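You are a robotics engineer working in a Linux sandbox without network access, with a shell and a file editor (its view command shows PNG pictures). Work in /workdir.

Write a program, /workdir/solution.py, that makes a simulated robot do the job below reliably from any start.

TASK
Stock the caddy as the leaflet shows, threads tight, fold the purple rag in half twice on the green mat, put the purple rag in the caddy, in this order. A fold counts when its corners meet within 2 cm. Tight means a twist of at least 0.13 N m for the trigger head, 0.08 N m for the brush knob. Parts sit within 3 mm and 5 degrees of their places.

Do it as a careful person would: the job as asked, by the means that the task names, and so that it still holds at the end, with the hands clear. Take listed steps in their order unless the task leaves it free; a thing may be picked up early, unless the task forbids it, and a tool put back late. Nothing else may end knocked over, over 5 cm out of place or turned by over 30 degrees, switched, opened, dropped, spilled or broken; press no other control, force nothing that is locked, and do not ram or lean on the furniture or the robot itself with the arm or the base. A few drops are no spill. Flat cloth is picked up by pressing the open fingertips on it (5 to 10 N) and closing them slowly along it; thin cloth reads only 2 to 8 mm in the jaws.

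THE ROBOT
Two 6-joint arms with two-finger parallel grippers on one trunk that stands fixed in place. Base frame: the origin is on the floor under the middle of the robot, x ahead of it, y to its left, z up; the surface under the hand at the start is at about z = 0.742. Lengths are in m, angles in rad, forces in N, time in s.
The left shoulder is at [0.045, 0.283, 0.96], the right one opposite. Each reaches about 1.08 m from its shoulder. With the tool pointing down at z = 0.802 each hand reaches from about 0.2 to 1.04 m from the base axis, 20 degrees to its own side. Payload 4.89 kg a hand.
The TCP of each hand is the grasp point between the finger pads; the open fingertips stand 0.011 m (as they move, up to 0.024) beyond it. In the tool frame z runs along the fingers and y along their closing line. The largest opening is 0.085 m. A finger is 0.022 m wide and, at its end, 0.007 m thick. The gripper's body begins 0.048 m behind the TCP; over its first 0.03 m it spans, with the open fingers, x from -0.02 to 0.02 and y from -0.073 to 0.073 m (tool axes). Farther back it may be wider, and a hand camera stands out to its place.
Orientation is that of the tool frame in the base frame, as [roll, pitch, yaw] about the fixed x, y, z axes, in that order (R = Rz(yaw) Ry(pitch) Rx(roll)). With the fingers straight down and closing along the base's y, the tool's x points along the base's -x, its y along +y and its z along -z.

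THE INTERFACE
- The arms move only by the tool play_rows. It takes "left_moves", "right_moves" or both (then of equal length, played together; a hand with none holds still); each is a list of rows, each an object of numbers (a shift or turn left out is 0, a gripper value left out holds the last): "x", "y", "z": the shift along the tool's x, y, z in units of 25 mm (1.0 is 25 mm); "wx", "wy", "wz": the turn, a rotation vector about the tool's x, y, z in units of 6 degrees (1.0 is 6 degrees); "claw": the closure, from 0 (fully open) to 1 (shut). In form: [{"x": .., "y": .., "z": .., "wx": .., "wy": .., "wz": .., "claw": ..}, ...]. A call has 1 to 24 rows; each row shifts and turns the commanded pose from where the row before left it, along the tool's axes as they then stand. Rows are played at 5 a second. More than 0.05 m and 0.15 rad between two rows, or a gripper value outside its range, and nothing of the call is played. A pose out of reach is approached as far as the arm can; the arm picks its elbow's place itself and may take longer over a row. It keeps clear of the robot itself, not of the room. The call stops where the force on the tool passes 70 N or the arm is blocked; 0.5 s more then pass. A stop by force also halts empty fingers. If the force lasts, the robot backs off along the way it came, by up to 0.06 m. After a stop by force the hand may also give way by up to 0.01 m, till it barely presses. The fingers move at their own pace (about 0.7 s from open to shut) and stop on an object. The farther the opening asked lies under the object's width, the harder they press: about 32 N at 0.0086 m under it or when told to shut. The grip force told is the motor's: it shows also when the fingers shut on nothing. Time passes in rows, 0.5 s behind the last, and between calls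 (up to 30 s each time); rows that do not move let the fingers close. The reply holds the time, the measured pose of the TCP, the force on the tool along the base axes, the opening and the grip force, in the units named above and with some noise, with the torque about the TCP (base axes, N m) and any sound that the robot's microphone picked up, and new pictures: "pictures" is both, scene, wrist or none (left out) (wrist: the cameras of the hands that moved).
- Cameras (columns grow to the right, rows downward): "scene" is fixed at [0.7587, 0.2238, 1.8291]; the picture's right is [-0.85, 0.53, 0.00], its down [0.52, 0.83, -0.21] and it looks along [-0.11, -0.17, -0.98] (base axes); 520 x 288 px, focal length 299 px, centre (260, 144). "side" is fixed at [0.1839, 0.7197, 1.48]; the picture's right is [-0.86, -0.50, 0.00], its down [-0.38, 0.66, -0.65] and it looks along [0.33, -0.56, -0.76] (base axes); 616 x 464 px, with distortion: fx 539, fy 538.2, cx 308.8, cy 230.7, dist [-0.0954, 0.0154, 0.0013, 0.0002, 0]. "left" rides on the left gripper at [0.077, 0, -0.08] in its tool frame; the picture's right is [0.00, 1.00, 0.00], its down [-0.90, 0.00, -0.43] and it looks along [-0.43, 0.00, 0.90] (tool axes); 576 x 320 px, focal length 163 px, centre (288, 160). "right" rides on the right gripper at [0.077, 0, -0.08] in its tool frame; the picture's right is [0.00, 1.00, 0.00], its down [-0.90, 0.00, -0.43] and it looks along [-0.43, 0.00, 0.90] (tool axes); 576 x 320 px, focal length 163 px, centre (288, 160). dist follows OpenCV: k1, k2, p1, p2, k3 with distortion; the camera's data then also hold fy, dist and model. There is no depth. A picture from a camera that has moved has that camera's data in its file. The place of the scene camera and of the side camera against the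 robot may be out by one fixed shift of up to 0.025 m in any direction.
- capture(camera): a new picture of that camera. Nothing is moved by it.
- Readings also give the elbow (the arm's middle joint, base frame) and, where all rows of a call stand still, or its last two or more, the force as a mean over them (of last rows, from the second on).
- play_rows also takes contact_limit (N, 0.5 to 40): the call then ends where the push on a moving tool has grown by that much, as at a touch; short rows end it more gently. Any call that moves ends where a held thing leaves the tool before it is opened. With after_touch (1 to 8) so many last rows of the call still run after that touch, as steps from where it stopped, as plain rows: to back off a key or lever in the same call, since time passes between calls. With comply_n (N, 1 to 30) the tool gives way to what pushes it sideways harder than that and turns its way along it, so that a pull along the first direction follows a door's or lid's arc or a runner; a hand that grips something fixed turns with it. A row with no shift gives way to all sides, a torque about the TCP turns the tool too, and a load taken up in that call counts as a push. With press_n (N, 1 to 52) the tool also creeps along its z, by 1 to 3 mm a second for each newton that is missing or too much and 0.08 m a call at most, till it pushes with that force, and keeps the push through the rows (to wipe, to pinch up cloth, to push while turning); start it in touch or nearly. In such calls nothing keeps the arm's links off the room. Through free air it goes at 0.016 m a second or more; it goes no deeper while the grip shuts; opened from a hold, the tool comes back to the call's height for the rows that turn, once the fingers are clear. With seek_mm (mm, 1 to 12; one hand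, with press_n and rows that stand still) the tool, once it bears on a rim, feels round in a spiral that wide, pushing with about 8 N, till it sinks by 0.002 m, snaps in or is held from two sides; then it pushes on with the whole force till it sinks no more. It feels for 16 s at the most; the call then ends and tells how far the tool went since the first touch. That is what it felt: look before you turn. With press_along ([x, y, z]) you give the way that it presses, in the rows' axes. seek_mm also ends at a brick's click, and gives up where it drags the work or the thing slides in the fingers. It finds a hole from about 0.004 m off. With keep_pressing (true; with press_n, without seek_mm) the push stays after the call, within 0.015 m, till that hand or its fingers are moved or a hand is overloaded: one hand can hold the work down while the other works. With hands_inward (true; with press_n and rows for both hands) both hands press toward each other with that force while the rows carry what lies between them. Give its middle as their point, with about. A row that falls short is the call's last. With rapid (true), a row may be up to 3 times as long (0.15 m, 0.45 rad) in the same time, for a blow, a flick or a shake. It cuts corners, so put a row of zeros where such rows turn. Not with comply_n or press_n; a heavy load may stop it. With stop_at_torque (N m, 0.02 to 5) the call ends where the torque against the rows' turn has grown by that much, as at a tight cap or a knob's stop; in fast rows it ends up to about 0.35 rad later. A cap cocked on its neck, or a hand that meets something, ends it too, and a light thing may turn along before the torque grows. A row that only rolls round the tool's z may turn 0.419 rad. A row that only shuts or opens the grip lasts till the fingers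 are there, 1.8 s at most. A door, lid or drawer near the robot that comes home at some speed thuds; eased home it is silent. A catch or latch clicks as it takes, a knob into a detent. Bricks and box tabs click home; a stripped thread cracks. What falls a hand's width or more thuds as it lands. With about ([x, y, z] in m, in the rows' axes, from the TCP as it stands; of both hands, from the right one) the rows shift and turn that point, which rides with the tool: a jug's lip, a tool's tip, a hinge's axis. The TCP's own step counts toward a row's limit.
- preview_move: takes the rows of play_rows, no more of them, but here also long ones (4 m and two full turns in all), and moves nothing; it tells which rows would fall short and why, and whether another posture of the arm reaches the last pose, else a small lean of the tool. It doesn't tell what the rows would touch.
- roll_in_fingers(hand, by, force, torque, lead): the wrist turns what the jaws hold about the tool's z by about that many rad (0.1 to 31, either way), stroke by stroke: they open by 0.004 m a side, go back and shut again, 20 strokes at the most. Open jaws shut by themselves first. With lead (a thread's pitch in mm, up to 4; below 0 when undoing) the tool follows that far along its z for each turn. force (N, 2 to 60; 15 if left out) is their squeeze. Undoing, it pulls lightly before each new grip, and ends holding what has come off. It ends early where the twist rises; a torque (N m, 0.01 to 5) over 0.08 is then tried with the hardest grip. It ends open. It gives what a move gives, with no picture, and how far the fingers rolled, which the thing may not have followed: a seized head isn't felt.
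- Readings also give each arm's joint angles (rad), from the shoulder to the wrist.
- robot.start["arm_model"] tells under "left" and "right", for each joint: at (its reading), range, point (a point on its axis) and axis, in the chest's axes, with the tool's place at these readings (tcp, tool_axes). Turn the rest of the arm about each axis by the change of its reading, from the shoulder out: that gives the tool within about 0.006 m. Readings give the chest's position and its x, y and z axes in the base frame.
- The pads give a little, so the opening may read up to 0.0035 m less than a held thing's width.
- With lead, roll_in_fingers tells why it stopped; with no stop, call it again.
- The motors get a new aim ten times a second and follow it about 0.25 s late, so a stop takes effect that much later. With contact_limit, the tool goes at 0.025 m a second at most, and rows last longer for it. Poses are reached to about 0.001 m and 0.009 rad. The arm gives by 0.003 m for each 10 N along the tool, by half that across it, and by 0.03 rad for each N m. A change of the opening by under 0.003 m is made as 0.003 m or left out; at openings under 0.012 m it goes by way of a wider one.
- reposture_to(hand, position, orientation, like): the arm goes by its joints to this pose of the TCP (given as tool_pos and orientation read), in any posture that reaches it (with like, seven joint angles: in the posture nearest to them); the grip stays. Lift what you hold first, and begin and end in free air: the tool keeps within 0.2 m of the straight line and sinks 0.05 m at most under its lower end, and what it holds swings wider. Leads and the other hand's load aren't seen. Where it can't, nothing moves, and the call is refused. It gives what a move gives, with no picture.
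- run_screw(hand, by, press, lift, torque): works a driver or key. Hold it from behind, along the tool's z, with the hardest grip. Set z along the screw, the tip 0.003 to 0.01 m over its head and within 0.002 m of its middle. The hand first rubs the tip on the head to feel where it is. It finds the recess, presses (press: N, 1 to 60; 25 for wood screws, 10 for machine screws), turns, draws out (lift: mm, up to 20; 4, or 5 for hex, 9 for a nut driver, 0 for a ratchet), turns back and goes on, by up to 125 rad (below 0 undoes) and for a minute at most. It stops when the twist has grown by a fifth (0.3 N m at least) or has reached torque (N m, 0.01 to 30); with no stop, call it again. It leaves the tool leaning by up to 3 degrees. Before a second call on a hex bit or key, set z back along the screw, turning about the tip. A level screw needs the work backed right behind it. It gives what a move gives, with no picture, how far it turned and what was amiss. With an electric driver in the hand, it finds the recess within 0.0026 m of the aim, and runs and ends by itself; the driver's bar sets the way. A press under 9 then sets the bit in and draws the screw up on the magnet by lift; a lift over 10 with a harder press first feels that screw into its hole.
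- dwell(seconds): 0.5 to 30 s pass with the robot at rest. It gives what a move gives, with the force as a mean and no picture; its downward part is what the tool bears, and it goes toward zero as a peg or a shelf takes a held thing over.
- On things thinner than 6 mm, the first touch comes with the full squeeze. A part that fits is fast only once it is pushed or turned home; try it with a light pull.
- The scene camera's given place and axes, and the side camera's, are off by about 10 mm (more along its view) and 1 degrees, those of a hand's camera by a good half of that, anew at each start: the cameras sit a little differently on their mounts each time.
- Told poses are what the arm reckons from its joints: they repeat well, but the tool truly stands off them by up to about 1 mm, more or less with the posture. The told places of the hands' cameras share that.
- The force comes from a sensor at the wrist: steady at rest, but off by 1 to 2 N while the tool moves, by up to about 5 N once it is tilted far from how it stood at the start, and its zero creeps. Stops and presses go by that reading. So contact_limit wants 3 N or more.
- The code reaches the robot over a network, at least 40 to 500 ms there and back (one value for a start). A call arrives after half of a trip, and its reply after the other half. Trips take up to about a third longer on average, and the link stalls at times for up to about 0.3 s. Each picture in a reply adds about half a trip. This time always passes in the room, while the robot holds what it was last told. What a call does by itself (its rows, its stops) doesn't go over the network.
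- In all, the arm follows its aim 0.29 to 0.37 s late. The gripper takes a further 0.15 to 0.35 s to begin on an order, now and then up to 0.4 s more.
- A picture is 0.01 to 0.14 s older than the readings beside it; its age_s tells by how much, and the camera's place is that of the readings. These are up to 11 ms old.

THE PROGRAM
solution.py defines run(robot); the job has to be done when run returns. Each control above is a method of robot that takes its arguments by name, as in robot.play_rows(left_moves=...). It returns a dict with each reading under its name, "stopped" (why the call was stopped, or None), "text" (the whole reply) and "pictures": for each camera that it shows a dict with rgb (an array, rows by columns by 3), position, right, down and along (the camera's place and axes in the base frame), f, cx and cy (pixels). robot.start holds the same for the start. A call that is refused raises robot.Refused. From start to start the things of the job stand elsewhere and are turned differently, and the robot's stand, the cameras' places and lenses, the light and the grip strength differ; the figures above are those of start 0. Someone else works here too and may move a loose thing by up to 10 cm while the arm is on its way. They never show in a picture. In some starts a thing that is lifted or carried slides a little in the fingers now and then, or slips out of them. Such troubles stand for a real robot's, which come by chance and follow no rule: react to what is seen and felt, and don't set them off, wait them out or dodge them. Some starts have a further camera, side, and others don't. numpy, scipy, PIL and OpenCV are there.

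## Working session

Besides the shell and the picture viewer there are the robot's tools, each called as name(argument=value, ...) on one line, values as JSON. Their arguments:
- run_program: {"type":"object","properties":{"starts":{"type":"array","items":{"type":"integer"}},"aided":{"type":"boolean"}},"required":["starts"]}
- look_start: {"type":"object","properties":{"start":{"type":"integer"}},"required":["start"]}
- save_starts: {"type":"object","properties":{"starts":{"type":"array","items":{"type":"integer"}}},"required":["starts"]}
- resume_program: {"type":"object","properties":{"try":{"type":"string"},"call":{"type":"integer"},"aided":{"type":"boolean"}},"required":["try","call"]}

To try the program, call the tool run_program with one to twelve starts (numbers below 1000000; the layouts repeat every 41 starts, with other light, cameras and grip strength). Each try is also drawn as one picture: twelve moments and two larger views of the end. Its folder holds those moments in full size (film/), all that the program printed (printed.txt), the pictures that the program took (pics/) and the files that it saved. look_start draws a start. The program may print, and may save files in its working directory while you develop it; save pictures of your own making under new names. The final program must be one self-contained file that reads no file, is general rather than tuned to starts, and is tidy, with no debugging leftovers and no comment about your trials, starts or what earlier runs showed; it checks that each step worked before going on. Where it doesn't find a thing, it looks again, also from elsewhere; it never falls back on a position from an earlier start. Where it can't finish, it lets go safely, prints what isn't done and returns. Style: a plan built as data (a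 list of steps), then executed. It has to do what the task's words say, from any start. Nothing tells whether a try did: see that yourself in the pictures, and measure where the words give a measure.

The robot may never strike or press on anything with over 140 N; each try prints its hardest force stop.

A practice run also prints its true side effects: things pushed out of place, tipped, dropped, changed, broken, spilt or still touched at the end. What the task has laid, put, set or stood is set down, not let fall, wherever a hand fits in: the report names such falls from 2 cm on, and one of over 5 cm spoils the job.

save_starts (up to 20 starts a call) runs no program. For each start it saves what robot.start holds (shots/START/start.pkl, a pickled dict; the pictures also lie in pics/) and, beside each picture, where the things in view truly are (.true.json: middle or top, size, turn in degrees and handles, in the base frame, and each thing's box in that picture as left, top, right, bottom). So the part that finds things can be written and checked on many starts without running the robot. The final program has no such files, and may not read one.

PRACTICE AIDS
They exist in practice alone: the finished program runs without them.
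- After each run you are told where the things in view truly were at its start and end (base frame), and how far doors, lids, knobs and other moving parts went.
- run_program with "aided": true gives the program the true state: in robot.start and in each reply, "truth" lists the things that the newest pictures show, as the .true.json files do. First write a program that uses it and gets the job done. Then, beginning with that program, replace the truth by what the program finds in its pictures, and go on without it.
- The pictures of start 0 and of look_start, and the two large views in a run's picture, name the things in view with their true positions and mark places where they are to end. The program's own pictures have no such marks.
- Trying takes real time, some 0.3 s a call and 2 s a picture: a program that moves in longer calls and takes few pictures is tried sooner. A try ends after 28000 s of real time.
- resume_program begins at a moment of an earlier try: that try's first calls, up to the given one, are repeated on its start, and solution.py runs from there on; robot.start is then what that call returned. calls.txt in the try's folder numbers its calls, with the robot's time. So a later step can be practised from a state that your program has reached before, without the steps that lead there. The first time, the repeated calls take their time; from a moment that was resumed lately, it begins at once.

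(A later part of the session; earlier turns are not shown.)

```bash
cd /workdir; cat src/65_rag.py src/90_main.py; cat tools/t29.py; cat dev/cl.py
```

```text
# ---------------------------------------------------------------- seeing the rag

RAG_SIDES = np.array([0.276, 0.292])
LAYER = 0.004
BITE_GAP, BITE_DIP = 0.0065, 0.0035
AHEAD, LEFT = heading(0), heading(math.pi / 2)


class Outline:
    """An outline on the table, counter-clockwise, with the axes of the least rectangle round it."""

    def __init__(self, points, views=()):
        self.points, flat = points * [1, 1, 0] + UP * TABLE, points[:, :2].astype(np.float32)
        self.views, self.area = views, cv2.contourArea(flat)
        middle, _, degrees = cv2.minAreaRect(flat)
        self.middle, self.axes = np.r_[middle, TABLE], [heading(math.radians(degrees + 90 * i)) for i in range(4)]

    def axis(self, toward):
        return max(self.axes, key=lambda axis: axis @ toward)

    def corner(self, a, b):
        """Where the sides that face the directions a and b meet."""
        apex = self.points[(self.points @ (a + b)).argmax()]
        near = self.points[np.linalg.norm(self.points - apex, axis=1) < 0.025] - apex
        return apex + a * (near @ a).max() + b * (near @ b).max()

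    def spans(self, toward):
        """Its length along the axis nearest to this direction, and across that, each at both ends."""
        a = self.axis(toward)
        b = np.cross(UP, a)
        return np.array([[(self.corner(u, side) - self.corner(-u, side)) @ u for side in (v, -v)] for u, v in ((a, b), (b, a))])

    def measures(self, toward, size, under, over, fill=0.93):
        """Whether it is a rectangle of this size, along this direction and across, within these bounds."""
        spans = self.spans(toward)
        excess = spans - np.array(size)[:, None]
        trace("    measures", (spans * 1000).round().ravel(), (np.array(size) * 1000).round(), round(self.area / spans.mean(1).prod(), 3))  #D
        return (excess > -under).all() and (excess < np.array(over)[:, None]).all() and self.area > fill * spans.mean(1).prod()

    def bite(self, tip, opening, layers):
        """The upright fingertips, moved along their closing line till one stands outside the nearer edge, and tipped to bring it low."""
        local = tip.local(self.points)
        crossings = np.r_[local[abs(local[:, 0]) < 0.012, 1], 1.0]
        nearest = crossings[abs(crossings).argmin()]
        if abs(nearest) > opening:
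            return tip
        outward = np.sign(nearest) * tip.R[:, 1]
        edge = (np.sign(nearest) * crossings[abs(crossings - nearest) < 0.012]).max()
        return Pose(tip.p + outward * (edge + BITE_GAP - opening / 2), swing(UP, UP * opening + outward * BITE_DIP * layers) @ tip.R)

    def hems(self):
        """Stretches between two sharp corners that may be one side of the rag, likelier where the stripes run out across them.

        Gives (likelihood, both ends); an end is a point a little inside the corner and the way in which the side leaves it.
        """
        def smooth(values, width):
            return ndimage.gaussian_filter1d(values, width, axis=0, mode="wrap")

        points = smooth(self.points, 1.5)
        steps = np.linalg.norm(points - np.roll(points, 1, 0), axis=1)
        ahead, behind = (unit(np.roll(points, -reach, 0) - points) for reach in (12, -12))
        sharp = np.arctan2(np.cross(ahead, behind)[:, 2], -(ahead * behind).sum(1))
        inward = np.cross(UP, unit(ahead - behind))
        shades = np.stack([sample(view.light, view.project(points + 0.01 * inward + LAYER * UP)) for view in self.views], 1)
        ripple = smooth(abs(smooth(shades, 1) - smooth(shades, 2)).mean(1), 5)
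        striped = np.minimum(ripple / np.percentile(ripple, 75), 1)
        corners = np.flatnonzero((sharp == ndimage.maximum_filter1d(sharp, 21, mode="wrap")) & (sharp > 0.5))
        found = []
        for i, j in itertools.permutations(corners, 2):
            stretch = (i + np.arange(1, (j - i) % len(points))) % len(points)
            length, bends = steps[stretch].sum(), (sharp[np.intersect1d(stretch, corners)] ** 2).sum()
            if 0.2 < length < 0.35 and norm(points[j] - points[i]) > 0.17:
                ends = [(points[k] + 0.022 * inward[k], unit(points[(k + way) % len(points)] - points[k])) for k, way in ((i, 22), (j, -22))]
                likelihood = np.minimum(sharp[[i, j]], 1.4).sum() + 2 * striped[stretch].mean() - 0.4 * bends - 12 * abs(length - 0.265)
                found.append((likelihood, ends))
        return found


def rag_outline(bench, views, height):
    """The outline of the largest purple patch, taken to lie at this height over the table; None if there is none."""
    plan = bench.mat(plan_grid(*[np.arange(low - 0.12, high, 0.002) for low, high in BENCH.T], height))
    for view, thing in itertools.product(views, bench.others()):
        view.labels[view.silhouette(thing.shape, thing.pose, 2) & ~view.mask("purple")] = UNSEEN
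    mask = mostly(views, plan, lambda view: view.mask("purple")).astype(np.uint8)
    for operation in (cv2.MORPH_CLOSE, cv2.MORPH_OPEN):
        mask = cv2.morphologyEx(mask, operation, np.ones((3, 3)))
    contours = cv2.findContours(mask, cv2.RETR_EXTERNAL, cv2.CHAIN_APPROX_NONE)[0]
    outline = max((Outline(plan[contour[:, 0, 1], contour[:, 0, 0]], views) for contour in contours), key=lambda it: it.area, default=None)
    return outline if outline and outline.area > 0.005 else None


def look_at_rag(bench, layers=1):
    """The rag's outline, seen by both hands from right above it; if it isn't there, the whole bench is searched."""
    for attempt in range(5):
        if bench.rag:
            middle, goals = bench.rag.middle, {}
            for arm, aside in zip(bench.body.arms, (0.13, -0.13)):
                goals[arm] = arm.kin.pulled_in(Pose(middle + LEFT * aside + UP * 0.29, fingers_down()), 0.015)
            bench.body.travel(goals)
            bench.rag = rag_outline(bench, [arm.look() for arm in bench.body.arms], LAYER * max(1, 0.7 * layers))
            trace("rag", bench.rag)  #D
            if bench.rag and norm(bench.rag.middle - middle) < 0.05:
                return bench.rag
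        if not bench.rag:
            bench.rag = rag_outline(bench, bench.tour(-0.025 * (attempt % 3)), LAYER)
    raise Trouble("the rag is not to be found")


# ---------------------------------------------------------------- the job

PLAN = [
    Survey(),
    Stock(bottle, (-0.066, 0.1012, 0.005), rims=(0.0375,)),
    Stock(tube, (-0.066, 0.1012, 0.013), rims=(0.12,)),
    Stock(trigger, (-0.066, 0.1012, 0.12), rims=(0.021, 0.013), sleeve=True, thread=Thread(length=0.0065, degrees=737, twist=0.22)),
    Stock(brush, (0.0048, 0.1012, 0.005), rims=(0.013,)),
    Stock(knob, (0.0048, 0.1012, 0.0385), rims=(0.0125,), sleeve=True, thread=Thread(length=0.0075, degrees=2160, twist=0.15)),
    Stock(handle, (0.07, 0.1012, 0.005), rims=(0.043,)),
    Stock(roll, (0.07, 0.1012, 0.085), rims=(0.0705,), sleeve=True),
    Stock(cover, (0.07, 0.1012, 0.0865), rims=(0.075,), sleeve=True),
    Spread(),
    FIRST_FOLD,
    SECOND_FOLD,
    Stow(middle=(0, -0.042, 0.005), size=(0.194, 0.2)),
]
ATTEMPTS = 6
TIME_LIMIT = 3000


def carry_out(bench, plan):
    """Do the steps in order, trying each again after a trouble; gives those that are left undone."""
    at, troubles, troubled = 0, [0] * len(plan), False
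    while at < len(plan) and troubles[at] < ATTEMPTS and bench.body.readings["clock"] < TIME_LIMIT:
        step = plan[at]
        trace("=====", step)  #D
        try:
            if troubled:
                step.recover(bench)
            step.do(bench)
            at, troubled = at + 1, False
        except Trouble as trouble:
            print(f"{step}: {trouble}")
            trace("TROUBLE", trouble)  #D
            troubles[at] += 1
            at, troubled = (at - 1, False) if isinstance(trouble, Undone) else (at, True)
    return plan[at:]


def run(robot):
    bench = Bench(Body(robot))
    dev_begin(bench)  #D
    left_over = carry_out(bench, PLAN)
    try:
        free_hands(bench)
        bench.body.park(*bench.body.arms)
    except Trouble as trouble:
        print(f"clear the hands: {trouble}")
    print("not done: " + "; ".join(map(str, left_over)) if left_over else "the job is done")
exec(open('tools/rv.py').read().split("if __name__")[0])
import json
b,V=rlog('025_start143',list(range(11))); views=[V[i] for i in range(10)]; c=np.array(V[9].truth['purple rag']['centre'])
bench0=Bench(b); bench0.mat=V[10].mat; bench0.things=V[10].things; O=rag_outline(bench0,sorted(views,key=lambda w:norm((w.pose.p-c)[:2]))[:2],LAYER); H=O.hems(); CL=bench0.mat.local(b.clutter)
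def G(gs): return ' '.join('%s%d/%d~%d'%(g.arm.side[0],math.degrees(g.twist),round(180-math.degrees(g.poses[0].tilt)),round(g.cost*10)) for g in gs) if gs else 'NONE'
def one(n):
    T={}
    for f in glob.glob(f'shots/{n}/pics/*.true.json'):
        d=json.load(open(f)); d=d['things'] if isinstance(d,dict) else d
        for t in d: T[t['name']+('_top' if 'top' in t else '')]=t
    t0=time.time(); bench=Bench(b); M=np.array(T['green mat_top']['top']); bench.mat=Pose(M).at_height(TABLE); bench.clutter=bench.mat(CL)
    t=T['caddy']; R=yawed(math.radians(t['yaw'])); bench.things[rack]=Sighting(RACK,bench.mat.shifted([0,0.41,0]))
    for step in PLAN[1:9]: bench.seated[step.kind]=step.place
    bench.note(caddy,Sighting(CADDY,Pose(np.array(t['centre'])-R@CADDY.middle,R).at_height(TABLE)))
    d=(np.array(T['purple rag']['centre'])-c)*[1,1,0]; rag=Outline(O.points+d); rag.hems=lambda:[(l,[(p+d,a) for p,a in e]) for l,e in H]
    room=ClothRoom(bench); P=work_place(bench); m=P.p; g=Spread().choose(bench,room,rag,P)
    out='%2d mat %.2f %5.2f cad %.2f %4d place %5.2f %5.2f %2d | sp %s'%(n,*M[:2],t['centre'][1]-M[1],t['yaw'],*(m-M)[:2],math.degrees(P.yaw),G(g))
    flat=Outline(P(oblong(.292,.276,0))); g,tw,_=FIRST_FOLD.choose(room,b,flat,-AHEAD); out+=' | f1 '+G(g)
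    half=Outline(P(oblong(.15,.276,0,(-.06,0)))); g,tw2,_=SECOND_FOLD.choose(room,b,half,tw); out+=' | f2 %s %d'%(G(g),round(tw2[1]))
    bench.folds=[(tw,0),(tw2,0)]; q=Outline(P(oblong(.15,.142,0,(-.06,0)))+tw2*.052)
    try: out+=' | st '+G(PLAN[-1].choose(bench,q))
    except Trouble: out+=' | st NONE'
    return out+' %.0fs'%(time.time()-t0)
from multiprocessing import Pool
for l in Pool(2).imap(one,[int(a) for a in sys.argv[1:]] or range(41),1): print(l,flush=True)
import os,re
START=int(re.findall(r'start(\d+)',os.getcwd())[-1]); V=START//41
def clear(x):
    b=x.b; L,R=b.arms; M=np.array(x.T['green mat_top']['top'])
    b.move({L:[Pose([0.4,0.6,1.05],fingers_down())],R:[Pose([M[0]-0.05,M[1]-0.25,1.05],fingers_down())]}); x.snap(R)
    C=x.pose('caddy')
    for n,tip,w,xy in (('square bottle',0.068,0.05,(-0.06,-0.1)),('roll cover',0.05,0.046,(0.06,-0.1)),('lint roll',0.05,0.039,(0.06,0.02)),('seat brush',0.012,0.035,(-0.05,0.01)),('brush knob',0.01,0.028,(0,-0.04))):
        P=x.pose(n); yaw=wrap(P.yaw+(np.pi/2 if 'brush' in n else 0),np.pi if 'brush' in n else np.pi/2)
        G=Pose(P.p+UP*(tip+finger_reach(w)),fingers_down(yaw))
        R.set_opening(w+0.022); R.move(R.pose.at_height(0.95),G.at_height(0.95),G); R.set_opening(0)
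        D=Pose(C([*xy,0])*[1,1,0]+UP*(G.p[2]+0.007),fingers_down(0))
        if 'knob' in n or 'brush' in n: D=D.raised(0.07)
        R.move(G.at_height(1.0),D.at_height(1.0),D); R.set_opening(w+0.02); R.move(D.at_height(1.0))
    R.move(Pose([M[0],M[1]-0.15,1.05],fingers_down())); x.snap(R,'cleared')
def corners(x): return np.array(x.T['purple rag']['own_corners'])
def rag(x,tag,cam=None):
    L,R=x.b.arms
    x.snap(cam or R,tag); c=corners(x); t=x.T['purple rag']
    x.log[-1]['corners']=c
    print(tag,'t%.0f'%x.b.readings['clock'],'w%.1f %.1f'%(L.opening*1000,R.opening*1000),'open',t.get('lies_open'),'top %.0f'%((t['top_z']-TABLE)*1000),' '.join('(%d,%d,%d)'%tuple(p) for p in ((c-[0,0,TABLE])*1000).round()),'|',' '.join(a.side[0]+'(%d,%d,%d)'%tuple(p) for a in (L,R) for p in (a.pose.local(c)*1000).round() if norm(p)<60),{k:v for k,v in t.items() if k not in('name','centre','corners','top_z','own_corners','lies_open','box')} or '')
def pinch(x,G,op=0.03,force=7,high=0.012):
    """G: {arm: pose with fingertip point as p}"""
    b=x.b; c0=1-op/0.085
    b.play({a:[{'claw':c0}] for a in G})
    P={a:g.shifted(-g.axis*finger_reach(op)+UP*high) for a,g in G.items()}
    b.move({a:[a.pose.at_height(max(a.pose.p[2],0.92)),p.at_height(0.92),p] for a,p in P.items()})
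    for a in G:
        a.play(a.rows([a.pose.raised(-0.004*(i+1)) for i in range(int(high/0.004)+2)]),contact_limit=4)
        a.play([{'claw':c0}]*2+[{'claw':c0+(1-c0)*(i+1)/6} for i in range(6)]+[{'claw':1.0}]*2,press_n=force,press_along=(-a.pose.R[2]).tolist())
        print('   pinch',a.side,'z %.1f w %.1f'%((a.pose.p[2]-TABLE)*1000,a.opening*1000),a.force)
def tip(a): return Pose(a.pose([0,0,0.024]),a.pose.R)
def tcp(p,R): return Pose(p-R[:,2]*0.024,R)
def flat(p): return np.array([p[0],p[1],TABLE])
def look(x,tag,c=None):
    L,R=x.b.arms; c=corners(x).mean(0) if c is None else c
    x.b.move({L:[L.pose.at_height(1.0),Pose([0.45,0.35,1.02],fingers_down(-1.0))],R:[R.pose.at_height(1.0),Pose([c[0],c[1]-0.0,1.0],fingers_down(np.pi/2))]}); rag(x,tag)
def spread(x,M):
    b=x.b; L,R=b.arms
    b.move({a:[a.pose.raised(0.05)] for a in b.arms},step=0.02)
    yc=M[1]-0.12; x0=M[0]-0.14
    RL,RR=fingers_down(-np.pi/2),fingers_down(np.pi/2)
    def both(X,z,half): return {L:[tcp(np.array([X,yc+half,TABLE+z]),RL)],R:[tcp(np.array([X,yc-half,TABLE+z]),RR)]}
    b.move({a:[a.pose.at_height(1.0)] for a in b.arms},step=0.03)
    b.move(both(x0,0.31,0.10),step=0.03); b.play({a:[{'x':0}]*3 for a in b.arms})
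    b.move(both(x0,0.31,0.15),step=0.004,contact_limit=3); half=(L.pose.p[1]-R.pose.p[1])/2-0.003
    rag(x,'hang %.3f'%half)
    W=[both(x0-0.02,0.275,half),both(x0+0.02,0.25,half),both(x0+0.275,0.012,half)]
    b.move({a:[w[a][0] for w in W] for a in b.arms},step=0.02)
    b.play({a:[{'claw':0.6}] for a in b.arms}); look(x,'laid')
def first(x,M):
    L,R=x.b.arms; c=corners(x)
    pinch(x,{L:Pose(flat(c[3]+heading(np.radians(190))*0.02),fingers_down(np.radians(-130))),R:Pose(flat(c[2]+np.array([0.016,0.012,0])),fingers_down(np.radians(0)))},0.035,high=0.024)
    spread(x,M)
def arc(s,goal,ax,lean,h,end): return [tcp(s.p+(goal-s.p)*(1-np.cos(np.pi*t))/2+UP*(h*np.sin(np.pi*t)+end*t),turn(ax*lean*t)@s.R) for t in np.linspace(0,1,13)[1:]]
def fold1(x,op,lean,short,rel,end=0.014):
    b=x.b; L,R=b.arms; c=corners(x)
    far=np.argsort(-c[:,0])[:2]; near=np.argsort(c[:,0])[:2]; far=far[np.argsort(-c[far,1])]; near=near[np.argsort(-c[near,1])]
    e=unit((c[far[1]]-c[far[0]])*[1,1,0]); n=np.cross(e,UP)
    G={L:Pose(flat(c[far[0]]+e*0.012+n*(op/2-0.003)),fingers_down(bearing(e))),R:Pose(flat(c[far[1]]-e*0.012+n*(op/2-0.003)),fingers_down(bearing(-e)))}
    pinch(x,G,op); x.snap(R); c=corners(x)
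    b.move({a:arc(tip(a),flat(c[j])+(e if a is L else -e)*0.012-n*short,np.cross(UP,n),lean,0.085,end) for a,j in ((L,near[0]),(R,near[1]))},step=0.02)
    b.play({a:[{'claw':1-rel/0.085}] for a in b.arms}); b.move({a:[a.pose.shifted(-a.pose.axis*0.05)] for a in b.arms},step=0.015); look(x,'fold1')
    c=corners(x); print('   FOLD1',op,lean,short,rel,[(((c[i]-c[j])@n*1000).round(),((c[i]-c[j])@e*1000).round()) for i,j in zip(far,near)])
def fold2(x,op,lean,short,rel,along):
    b=x.b; L,R=b.arms; c=corners(x); o=np.argsort(c[:,1]); r,l=o[:2],o[2:]
    n=unit((c[l].mean(0)-c[r].mean(0))*[1,1,0]); e=np.cross(n,UP); edge=c[r][np.argmin(c[r]@n)]; edge=edge+e*((c[r].mean(0)-edge)@e)
    pinch(x,{R:Pose(flat(edge+e*along+n*(op/2-0.004)),fingers_down(bearing(e)))},op,high=0.02); rag(x,'pinched2'); c=corners(x)
    R.move(*arc(tip(R),flat(c[l].mean(0))+e*along-n*short,np.cross(UP,n),lean,0.08,0.022),step=0.02); rag(x,'over2')
    R.set_opening(rel); R.move(R.pose.shifted(-R.pose.axis*0.06),step=0.015); look(x,'fold2')
    c=corners(x); print('   FOLD2',op,lean,short,rel,along,[(((p-c[l].mean(0))@n*1000).round(),((p-c[l].mean(0))@e*1000).round()) for p in c[[*r,*l]]])
def carry(x,op,along,rel):
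    b=x.b; L,R=b.arms; c=corners(x); n=np.array([0,-1.,0]); e=np.array([1.,0,0]); p=np.array([c[:,0].mean(),c[:,1].max(),TABLE])
    pinch(x,{R:Pose(p+e*along+n*(op/2-0.004),fingers_down(0))},op,high=0.03,force=9); rag(x,'pinched4')
    s=tip(R); R.move(tcp(s.p+n*0.03+UP*0.1,s.R),tcp(s.p+n*0.06+UP*0.17,s.R),step=0.02); R.rest(3)
    H=R.pose; L.move(Pose(H.p+[0,0.26,-0.02],turn([-1.0,0,0])@fingers_down(np.pi/2))); rag(x,'side',L); L.move(Pose([0.45,0.35,1.02],fingers_down(-1.0)))
    R.move(tcp(s.p+n*0.25+UP*0.17,s.R),tcp(s.p+n*0.25+UP*0.115,s.R),tcp(s.p+n*0.13+UP*0.02,s.R),step=0.02); rag(x,'over4')
    R.set_opening(rel); R.move(R.pose.shifted(-R.pose.axis*0.06),step=0.015); look(x,'carried')
def midcarry(x,op,yaw,off,to,force=9,rel=0.08):
    b=x.b; L,R=b.arms; t=x.T['purple rag']; c=corners(x); m=flat(t['centre']); d=unit((c.mean(0)-m)*[1,1,0])
    q=np.array(t['corners']); a=wrap(bearing(q[1]-q[0]),np.pi/2)
    pinch(x,{R:Pose(m+d*off,fingers_down(a+yaw))},op,high=0.035,force=force); rag(x,'pinchedM')
    s=R.pose; R.move(s.raised(0.14),step=0.02); R.rest(3)
    H=R.pose; L.move(Pose(H.p+[0,0.26,0.02],turn([-0.9,0,0])@fingers_down(np.pi/2))); rag(x,'side',L); L.move(Pose([0.45,0.35,1.02],fingers_down(-1.0)))
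    R.move(s.raised(0.14).shifted(to),s.raised(0.03).shifted(to),step=0.02); R.move(s.raised(-0.005).shifted(to),step=0.004,contact_limit=3); rag(x,'overM')
    c0=1-R.opening/0.085; c1=1-rel/0.085
    R.play([{'claw':c0+(c1-c0)*(i+1)/6} for i in range(6)]+[{'x':0}]*2,press_n=2); R.move(R.pose.raised(0.06),step=0.015); look(x,'carried')
    c=corners(x); print('   SPREAD',np.linalg.norm((c[:,None]-c)[...,:2],axis=-1).max().round(3),np.linalg.norm(c[:,None]-c,axis=-1).max().round(3))
def scoop(x,p,n,op,tilt,force,out=0.004,rel=0.05,tilt2=None,lean=0.0):
    """p: edge point; n: inward"""
    b=x.b; L,R=b.arms; e=np.cross(UP,n); c0=1-op/0.085
    R0=turn(-e*tilt)@fingers_down(bearing(e) if e[0]>-0.3 else bearing(-e))
    side=-R0[:,1]*np.sign(R0[:,1]@n)
    P=Pose(flat(p)-n*out-side*op/2-R0[:,2]*finger_reach(op)+UP*0.025,R0)
    R.set_opening(op); R.move(P.at_height(0.92),P); R.move(P.raised(-0.03),step=0.004,contact_limit=5)
    z0=R.pose.p[2]
    rows=R.rows([R.pose]*2+[R.pose.turned(turn(-e*((tilt2 or tilt)-tilt)*(i+1)/8),R.pose([0,0,.022])) for i in range(8)])+[{},{}]
    for r,c in zip(rows,[c0]*2+[c0+(0.9-c0)*(i+1)/8 for i in range(8)]+[1.0]*2): r['claw']=c
    R.play(rows,press_n=force,press_along=(-R.pose.R[2]).tolist()); print('   z0 %.1f z %.1f'%((z0-TABLE)*1000,(R.pose.p[2]-TABLE)*1000),R.force); rag(x,'scooped')
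    s=tip(R); R.move(tcp(s.p+n*0.03+UP*0.1,s.R),tcp(s.p+n*0.06+UP*0.19,s.R),step=0.02); R.rest(2)
    H=R.pose; L.move(Pose(H.p+[0,0.28,-0.02],turn([-1.0,0,0])@fingers_down(np.pi/2))); rag(x,'side',L); L.move(Pose([0.45,0.35,1.02],fingers_down(-1.0)))
    q=flat(s.p)+[0.05,-0.05,0]; R1=turn(-e*lean)@s.R
    R.move(tcp(q+n*0.11+UP*0.19,s.R),tcp(q+n*0.11+UP*0.125,s.R),tcp(q+n*0.07+UP*0.09,s.R),tcp(q+UP*0.016,R1),step=0.02); rag(x,'over4')
    R.set_opening(rel); R.move(R.pose.shifted(-R.pose.axis*0.06),step=0.015); look(x,'carried')
    c=corners(x); print('   SPREAD',np.linalg.norm((c[:,None]-c)[...,:2],axis=-1).max().round(3),np.linalg.norm(c[:,None]-c,axis=-1).max().round(3))
```

```bash
cd /workdir; cat src/50_bench.py src/20_arm.py
```

```text
# ---------------------------------------------------------------- what is known of the bench

# Where the left and the right hand look from: x and y from the middle of the mat, and the camera's bearing.
SURVEY = (((-0.08, 0.14, 0), (-0.08, -0.42, 0)), ((0.14, 0.16, 100), (0.14, -0.42, -100)), ((0.17, 0.46, 155), (0.12, -0.12, -155)),
          ((0.02, 0.52, -120), (0.02, -0.1, 120)), ((-0.12, 0.45, -30), (-0.12, -0.15, 30)))
IN_PLACE = (0.002, 0.002, 0.002, 0.02, 0.02, 0.02)
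IN_SEAT = (0.003, 0.003, 0.003, 0.05, 0.05, 0.1)


class Bench:
    """The mat, each thing as last seen, the parts seated in the caddy, the clutter, grips that missed, and the rag's folds."""

    def __init__(self, body):
        self.body, self.things, self.seated, self.misses, self.folds = body, {}, {}, [], []
        self.mat = self.clutter = self.rag = None

    def others(self, kind=None):
        return [thing for other, thing in self.things.items() if other is not kind]

    def note(self, kind, sighting):
        """Keep a sighting; doubtful ones in the same space are dropped, and the seated parts go with the caddy."""
        for other in PARTS:
            rival = self.things.get(other)
            if rival and not kind.flat and rival.merit < min(SURE, sighting.merit):
                if (kind.shape.depth(sighting.pose.local(rival.pose(other.shape.skin))) < -0.002).mean() > 0.03:
                    del self.things[other]
        self.things[kind] = sighting
        for part, place in self.seated.items():
            self.things[part] = Sighting(part.shape, self.things[caddy].pose @ place)

    def tour(self, lift=0.0):
        """Pictures of the whole bench, by both hands, from all round."""
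        views = []
        for stops in SURVEY:
            goals = {}
            for arm, (x, y, facing) in zip(self.body.arms, stops):
                pose = arm.kin.pulled_in(Pose(self.mat([x, y, 0.32 + lift]), fingers_down(math.radians(facing))), 0.015)
                goals[arm] = pose if arm.kin.reaches(pose) else arm.kin.upright(pose.p, arm.kin.solve(pose)[1] * 0.9)
            self.body.travel(goals)
            views += [arm.look() for arm in self.body.arms]
        return views

    def calibrate(self):
        """Find the mat and the caddy, and with them how the cameras sit on the hands; then find all else."""
        arms, pictures = self.body.arms, self.body.robot.start["pictures"]
        first = [View(pictures[arm.side], arm) for arm in arms] + [View(pictures["scene"])]
        self.mat = locate_flat(first, green_mat, range(-20, 21, 4))
        views = self.tour()
        mat = Sighting(MAT, self.mat)
        fit(views, [mat], (12, 8, 5), by_colour=True, arms=arms)
        box = self.recognise(views, caddy)
        fit(views, [mat, box], (6, 4), by_colour=True, arms=arms)
        box = best_fit(views, caddy, [box.pose])
        fit(views, [mat, box], arms=arms)
        self.mat = mat.pose
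        self.take_stock(views)
        if self.things[caddy].merit < LIKELY:
            raise Trouble("the caddy is not to be seen")
        fit(views, [mat, *(thing for thing in self.things.values() if thing.merit > SURE)], (2, 1.5, 1.5), arms=arms)
        self.clutter = clutter(views, self.mat, self.others())
        self.rag = rag_outline(self, views, LAYER)

    def recognise(self, views, kind):
        """The best fit of a thing to these views, wherever it is."""
        hints = [self.things[kind].pose] if kind in self.things else []
        if kind.flat:
            return best_fit(views, kind, [*hints, locate_flat(views, kind, range(0, 180, 4))], self.others(kind))
        if kind is tube and rack in self.things:
            hints.append(self.things[rack].pose @ TUBE_HOLDER)
        best = search(views, kind, self.mat, self.others(kind), hints)
        if kind.ends_alike and hints and kind.gap(best.pose @ end_for_end(kind.shape), hints[0]) < 0.02:
            best.pose = best.pose @ end_for_end(kind.shape)
        return best

    def take_stock(self, views):
        """Find all loose things that these views don't show where they were."""
        for kind in (caddy, rack, *PARTS):
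            if kind not in self.seated:
                found = refine(views, kind, self.things[kind].pose, self.others(kind)) if kind in self.things else None
                if not found or found.merit < SURE:
                    found = self.recognise(views, kind)
                if found.merit > LIKELY or kind is caddy:
                    self.note(kind, found)
                else:
                    self.things.pop(kind, None)

    def handiest(self, point):
        """The arm that is over this point already, else the one whose shoulder is nearer to it."""
        over = [arm for arm in self.body.arms if norm((arm.pose.p - point)[:2]) < 0.08]
        return over[0] if over else self.body.nearest(point)

    def look_round(self, arm, point):
        """Three pictures from round a point, with the hand above everything."""
        self.body.park(self.body.other(arm))
        views, first = [], math.copysign(2.0, arm.roll)
        for roll in (first, 0.0, -first):
            over = arm.aloft(arm.kin.upright(point, roll))
            arm.travel(arm.kin.upright(over([0.02, 0, 0]), roll))
            views.append(arm.look().without_load())
        return views

    def examine(self, kind):
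        """Find a thing afresh from close by; if it isn't there, look over the whole bench for it."""
        for attempt in range(4):
            if kind in self.things:
                point = self.things[kind].middle
                found = self.recognise(self.look_round(self.handiest(point), point), kind)
                if found.merit > SURE - 0.04 * attempt:
                    self.note(kind, found)
                    if norm(found.middle - point) < 0.06:
                        return found
                    continue
            self.take_stock(self.tour(-0.025 * (attempt % 3)))
        raise Trouble(f"the {kind.name} is not to be found")

    def shows(self, view, kind):
        """Whether this one picture bears out the pose of a part."""
        known = self.things[kind].pose
        here = refine([view], kind, known, self.others(kind), (2, 1.5), IN_PLACE)
        return here.score > 0.48 and kind.gap(here.pose, known) < 0.005

    def caddy_moved(self, view):
        """Whether this picture shows the caddy elsewhere than it was; if so, that is noted."""
        known = self.things[caddy].pose
        here = refine([view], caddy, known, self.others(caddy), (2, 1.5))
        found = max(here, self.recognise([view], caddy), key=lambda sighting: sighting.score - 0.05 * (sighting is not here))
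        moved = found.merit > LIKELY and caddy.gap(found.pose, known) > 0.004
        if moved:
            self.note(caddy, found)
        return moved

    def see_caddy(self, point):
        """Find the caddy afresh in pictures from round a point of it; gives the pictures."""
        views = self.look_round(self.handiest(point), point)
        box = self.recognise(views, caddy)
        if box.merit > LIKELY:
            self.note(caddy, box)
        return views

    def is_seated(self, kind, place):
        """Look at the caddy from close by, and tell whether this part sits at its place in it."""
        views = self.see_caddy(self.things[caddy].pose(place.p))
        wanted = self.things[caddy].pose @ place
        found = refine(views, kind, wanted, self.others(kind), play=IN_SEAT)
        self.things[kind] = found
        return found.merit > LIKELY and kind.gap(found.pose, wanted) < 0.005


class Survey:
    """The first step: find the mat and all that stands on and round it."""

    def __str__(self):
        return "look over the bench"

    def do(self, bench):
        bench.calibrate()

    def recover(self, bench):
        for arm in bench.body.arms:
            arm.mount = Pose()
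        bench.things.clear()


# ---------------------------------------------------------------- arms

FULL_OPENING = 0.085
ROW_SHIFT, ROW_TURN = 0.025, math.radians(6)
MAX_ROWS = 24
WRIST_RANGE = 2.9
LIMB_RADIUS = 0.075
CRUISE = TABLE + 0.21
MIRROR = np.diag([1.0, -1.0, 1.0])


def finger_reach(opening):
    """How far the fingertips stand beyond the TCP at this opening."""
    return float(np.interp(opening, [0, 0.017, 0.038, 0.059, 0.085], [0.024, 0.0243, 0.0227, 0.0189, 0.0107]))


class Kinematics:
    """The elbow-up posture of one arm, with lengths taken from the robot's own model."""

    def __init__(self, start, side):
        model = start["arm_model"][side]
        self.flip = np.eye(3) if side == "left" else MIRROR
        point = (np.array(model["point"]) + start["chest position"]) @ self.flip
        tcp = (np.array(model["tcp"]) + start["chest position"]) @ self.flip
        across = np.array(model["axis"][1]) @ self.flip
        along_wrist = np.array(model["axis"][5]) @ self.flip

        def in_plane(v):
            return norm(v - across * (v @ across))

        centre = point[5] + along_wrist * ((point[6] - point[5]) @ along_wrist)
        self.base = point[0]
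        self.upper, self.fore = in_plane(point[3] - point[1]), in_plane(point[4] - point[3])
        self.link, self.hand = in_plane(centre - point[4]), norm(tcp - centre)
        self.offset = abs((centre - self.base) @ across)
        self.shoulder = self.base @ self.flip

    def solve(self, pose):
        """(reach to spare, wrist roll, wrist bend, points along the arm) for a TCP pose."""
        z, x = self.flip @ pose.R[:, 2], self.flip @ pose.R[:, 0]
        centre = self.flip @ pose.p - self.hand * z
        v = centre - self.base
        pan = -bearing(v) - math.asin(min(1.0, self.offset / math.hypot(v[0], v[1])))
        across, out = np.array([math.sin(pan), math.cos(pan), 0.0]), heading(-pan)
        link = unit(np.cross(z, across))
        wrist = v - self.link * link
        r, h = wrist @ out, wrist[2]
        span = math.hypot(r, h)
        cosine = (self.upper ** 2 + span ** 2 - self.fore ** 2) / (2 * self.upper * span)
        rise = math.atan2(h, r) + math.acos(np.clip(cosine, -1, 1))
        elbow = self.base + self.upper * (math.cos(rise) * out + math.sin(rise) * UP)
        roll = math.atan2(np.cross(-link, x) @ -z, -link @ x)
        points = np.array([elbow, self.base + r * out + h * UP, self.base + wrist, centre]) @ self.flip
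        spare = min(self.upper + self.fore - span, span - 0.2)
        return spare, roll, math.asin(np.clip(z @ across, -1, 1)), points

    def limbs(self, pose):
        """Points along the arm, from the shoulder to the wrist."""
        joints = np.vstack([self.shoulder, self.solve(pose)[3]])
        return np.vstack([np.linspace(a, b, 2 + int(norm(b - a) / 0.05))[1:] for a, b in zip(joints, joints[1:])])

    def reaches(self, pose, spare=0.006):
        left, roll, bend, _ = self.solve(pose)
        return left > spare and abs(roll) < WRIST_RANGE and abs(bend) < 1.2

    def pulled_in(self, pose, spare=0.008):
        """The pose, drawn toward the shoulder as far as it must be to lie within reach."""
        outward = unit((pose.p - self.shoulder) * [1, 1, 0])
        for _ in range(3 if norm((pose.p - self.shoulder)[:2]) > 0.45 else 0):
            pose = pose.shifted(-outward * max(0.0, spare - self.solve(pose)[0]))
        return pose

    def upright(self, point, roll):
        """The pose with the fingers down at this point, or as near as can be, and the wrist rolled this far."""
        pose = self.pulled_in(Pose(point, fingers_down()), 0.012)
        rolls = {yaw: self.solve(Pose(pose.p, fingers_down(yaw)))[1] for yaw in np.radians(np.arange(-180, 180, 5))}
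        return Pose(pose.p, fingers_down(min(rolls, key=lambda yaw: abs(rolls[yaw] - roll))))


@dataclass
class Load:
    """What a hand holds, and the least opening that shows it is still there.

    A rigid part also has its kind, its pose in the tool frame, and the pose from which it was taken; cloth hangs down.
    """
    name: str
    least: float
    kind: "Kind" = None
    pose: Pose = None
    origin: Pose = None
    hang: float = 0.0

    @property
    def points(self):
        return self.pose(self.kind.shape.vertices) if self.kind else np.array([[0, 0, self.hang]])


class Arm:
    """One arm: its latest readings, and rows that take its tool from pose to pose."""

    def __init__(self, body, side):
        self.body, self.side = body, side
        self.kin = Kinematics(body.robot.start, side)
        self.mount, self.cast = Pose(), (MAT_TINT, 4.5)
        self.load = None

    def reading(self, name):
        return self.body.readings[f"{self.side}_{name}"]

    @property
    def pose(self):
        return Pose(self.reading("tool_pos"), Rotation.from_euler("xyz", self.reading("orientation")).as_matrix())

    @property
    def opening(self):
        return self.reading("width")

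    @property
    def force(self):
        return np.array(self.reading("contact_force"))

    @property
    def moment(self):
        return np.array(self.reading("moment"))

    @property
    def held(self):
        """The pose of the part in the hand."""
        return self.pose @ self.load.pose

    def holding(self, pose):
        """The pose of the tool that puts the part in the hand at this pose."""
        return pose @ self.load.pose.inverse()

    @property
    def roll(self):
        return self.kin.solve(self.pose)[1]

    def look(self):
        return View(self.body.call("capture", camera=self.side)["pictures"][self.side], self)

    def between(self, a, b):
        """Poses from a to b as a function of 0..1, rolling the way the wrist's range allows."""
        lean = swing(a.axis, b.axis)
        lean_vector, twist = turn_vector(lean), turn_vector((lean @ a.R).T @ b.R)[2]

        def path(t, roll):
            return Pose(a.p + t * (b.p - a.p), turn(lean_vector * t) @ a.R @ yawed(roll * t))

        rolls = np.unwrap([self.kin.solve(path(t, twist))[1] for t in np.linspace(0, 1, 5)])
        if abs(rolls[-1]) > math.pi:
            twist -= math.copysign(2 * math.pi, twist)
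        return (lambda t: path(t, twist)), math.hypot(norm(lean_vector), twist)

    def rows(self, poses, start=None):
        """The rows that step through these poses."""
        rows, last = [], start or self.pose
        for pose in poses:
            step = last.inverse() @ pose
            values = [*(step.p / ROW_SHIFT), *(turn_vector(step.R) / ROW_TURN)]
            rows.append(dict(zip(("x", "y", "z", "wx", "wy", "wz"), map(float, values))))
            last = pose
        return rows

    def play(self, rows, **options):
        return self.body.play({self: rows}, **options)

    def move(self, *poses, **options):
        """Go through these poses; tells whether the arm got there without a stop."""
        return self.body.move({self: poses}, **options)

    def aloft(self, pose):
        """The pose, raised till the wrist, the hand and its load pass over everything on the table."""
        points = gripper_shape(self.opening).vertices
        if self.load:
            points = np.vstack([points, self.load.points])
        lowest = min(pose(points)[:, 2].min(), self.kin.solve(pose)[3][1:, 2].min() - LIMB_RADIUS)
        return pose.raised(max(0.0, CRUISE - lowest))

    def route(self, goal):
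        """Poses that lead up, across and down to the goal."""
        start, stride = self.pose, 0.038
        path, angle = self.between(start, goal)
        count = math.ceil(max(norm(goal.p - start.p) / stride, angle / 0.13, 1))
        level = [self.aloft(path(t)) for t in np.linspace(0, 1, count + 1)]
        up, down = ([end.at_height(z) for z in np.arange(end.p[2], top.p[2], stride)[1:]]
                    for end, top in ((start, level[0]), (goal, level[-1])))
        return [self.kin.pulled_in(pose) for pose in up + level + down[::-1]] + [goal]

    def travel(self, goal):
        self.body.travel({self: goal})

    def shift(self, by, **options):
        return self.move(self.pose.shifted(by), **options)

    def rest(self, rows=2, **options):
        return self.play([{"x": 0.0}] * rows, **options)

    def set_opening(self, opening):
        self.play([{"claw": float(np.clip(1 - opening / FULL_OPENING, 0, 1))}])


class Body:
    """Both arms, and the calls that move them."""

    def __init__(self, robot):
        self.robot, self.readings = robot, dict(robot.start)
        self.left, self.right = self.arms = [Arm(self, side) for side in SIDES]

    def other(self, arm):
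        return self.right if arm is self.left else self.left

    def call(self, name, **arguments):
        try:
            reply = getattr(self.robot, name)(**arguments)
        except self.robot.Refused as refusal:
            raise Trouble(f"the robot refused a move ({refusal})") from None
        self.readings.update(reply)
        return reply

    def play(self, rows, **options):
        """Play the rows of one arm or of both; tells whether they all ran."""
        for first in range(0, max(map(len, rows.values())), MAX_ROWS):
            moves = {f"{arm.side}_moves": part[first:first + MAX_ROWS] for arm, part in rows.items()}
            stopped = self.call("play_rows", **moves, **options)["stopped"]
            for arm in rows:
                if arm.load and (arm.opening < arm.load.least or f"({arm.side} hand): the held thing left" in (stopped or "")):
                    load, arm.load = arm.load, None
                    raise Trouble(f"the {load.name} slipped from the {arm.side} hand")
            if stopped:
                return False
        return True

    def move(self, routes, step=0.045, spin=0.14, **options):
        """Take each arm through its poses, leg by leg together, by at most step and spin a row."""
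        poses = {arm: [arm.pose] for arm in routes}
        for leg in range(max(map(len, routes.values()))):
            paths, count = {}, 1
            for arm, route in routes.items():
                a, b = poses[arm][-1], route[min(leg, len(route) - 1)]
                paths[arm], angle = arm.between(a, b)
                count = max(count, math.ceil(norm(b.p - a.p) / step), math.ceil(angle / spin))
            for arm, path in paths.items():
                poses[arm] += [path((i + 1) / count) for i in range(count)]
        return self.play({arm: arm.rows(way[1:]) for arm, way in poses.items()}, **options)

    def travel(self, goals):
        if not self.move({arm: arm.route(goal) for arm, goal in goals.items()}):
            raise Trouble(f"an arm was stopped on its way ({self.readings['stopped']})")

    def park(self, *arms):
        """Take these arms out of the way, unless they are already."""
        goals = {arm: Pose([0.36, 0.56, 1.05] @ arm.kin.flip, fingers_down()) for arm in arms}
        if any(norm(arm.pose.p - goal.p) > 0.01 for arm, goal in goals.items()):
            self.travel(goals)

    def nearest(self, point):
        return min(self.arms, key=lambda arm: norm(point - arm.kin.shoulder))
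```

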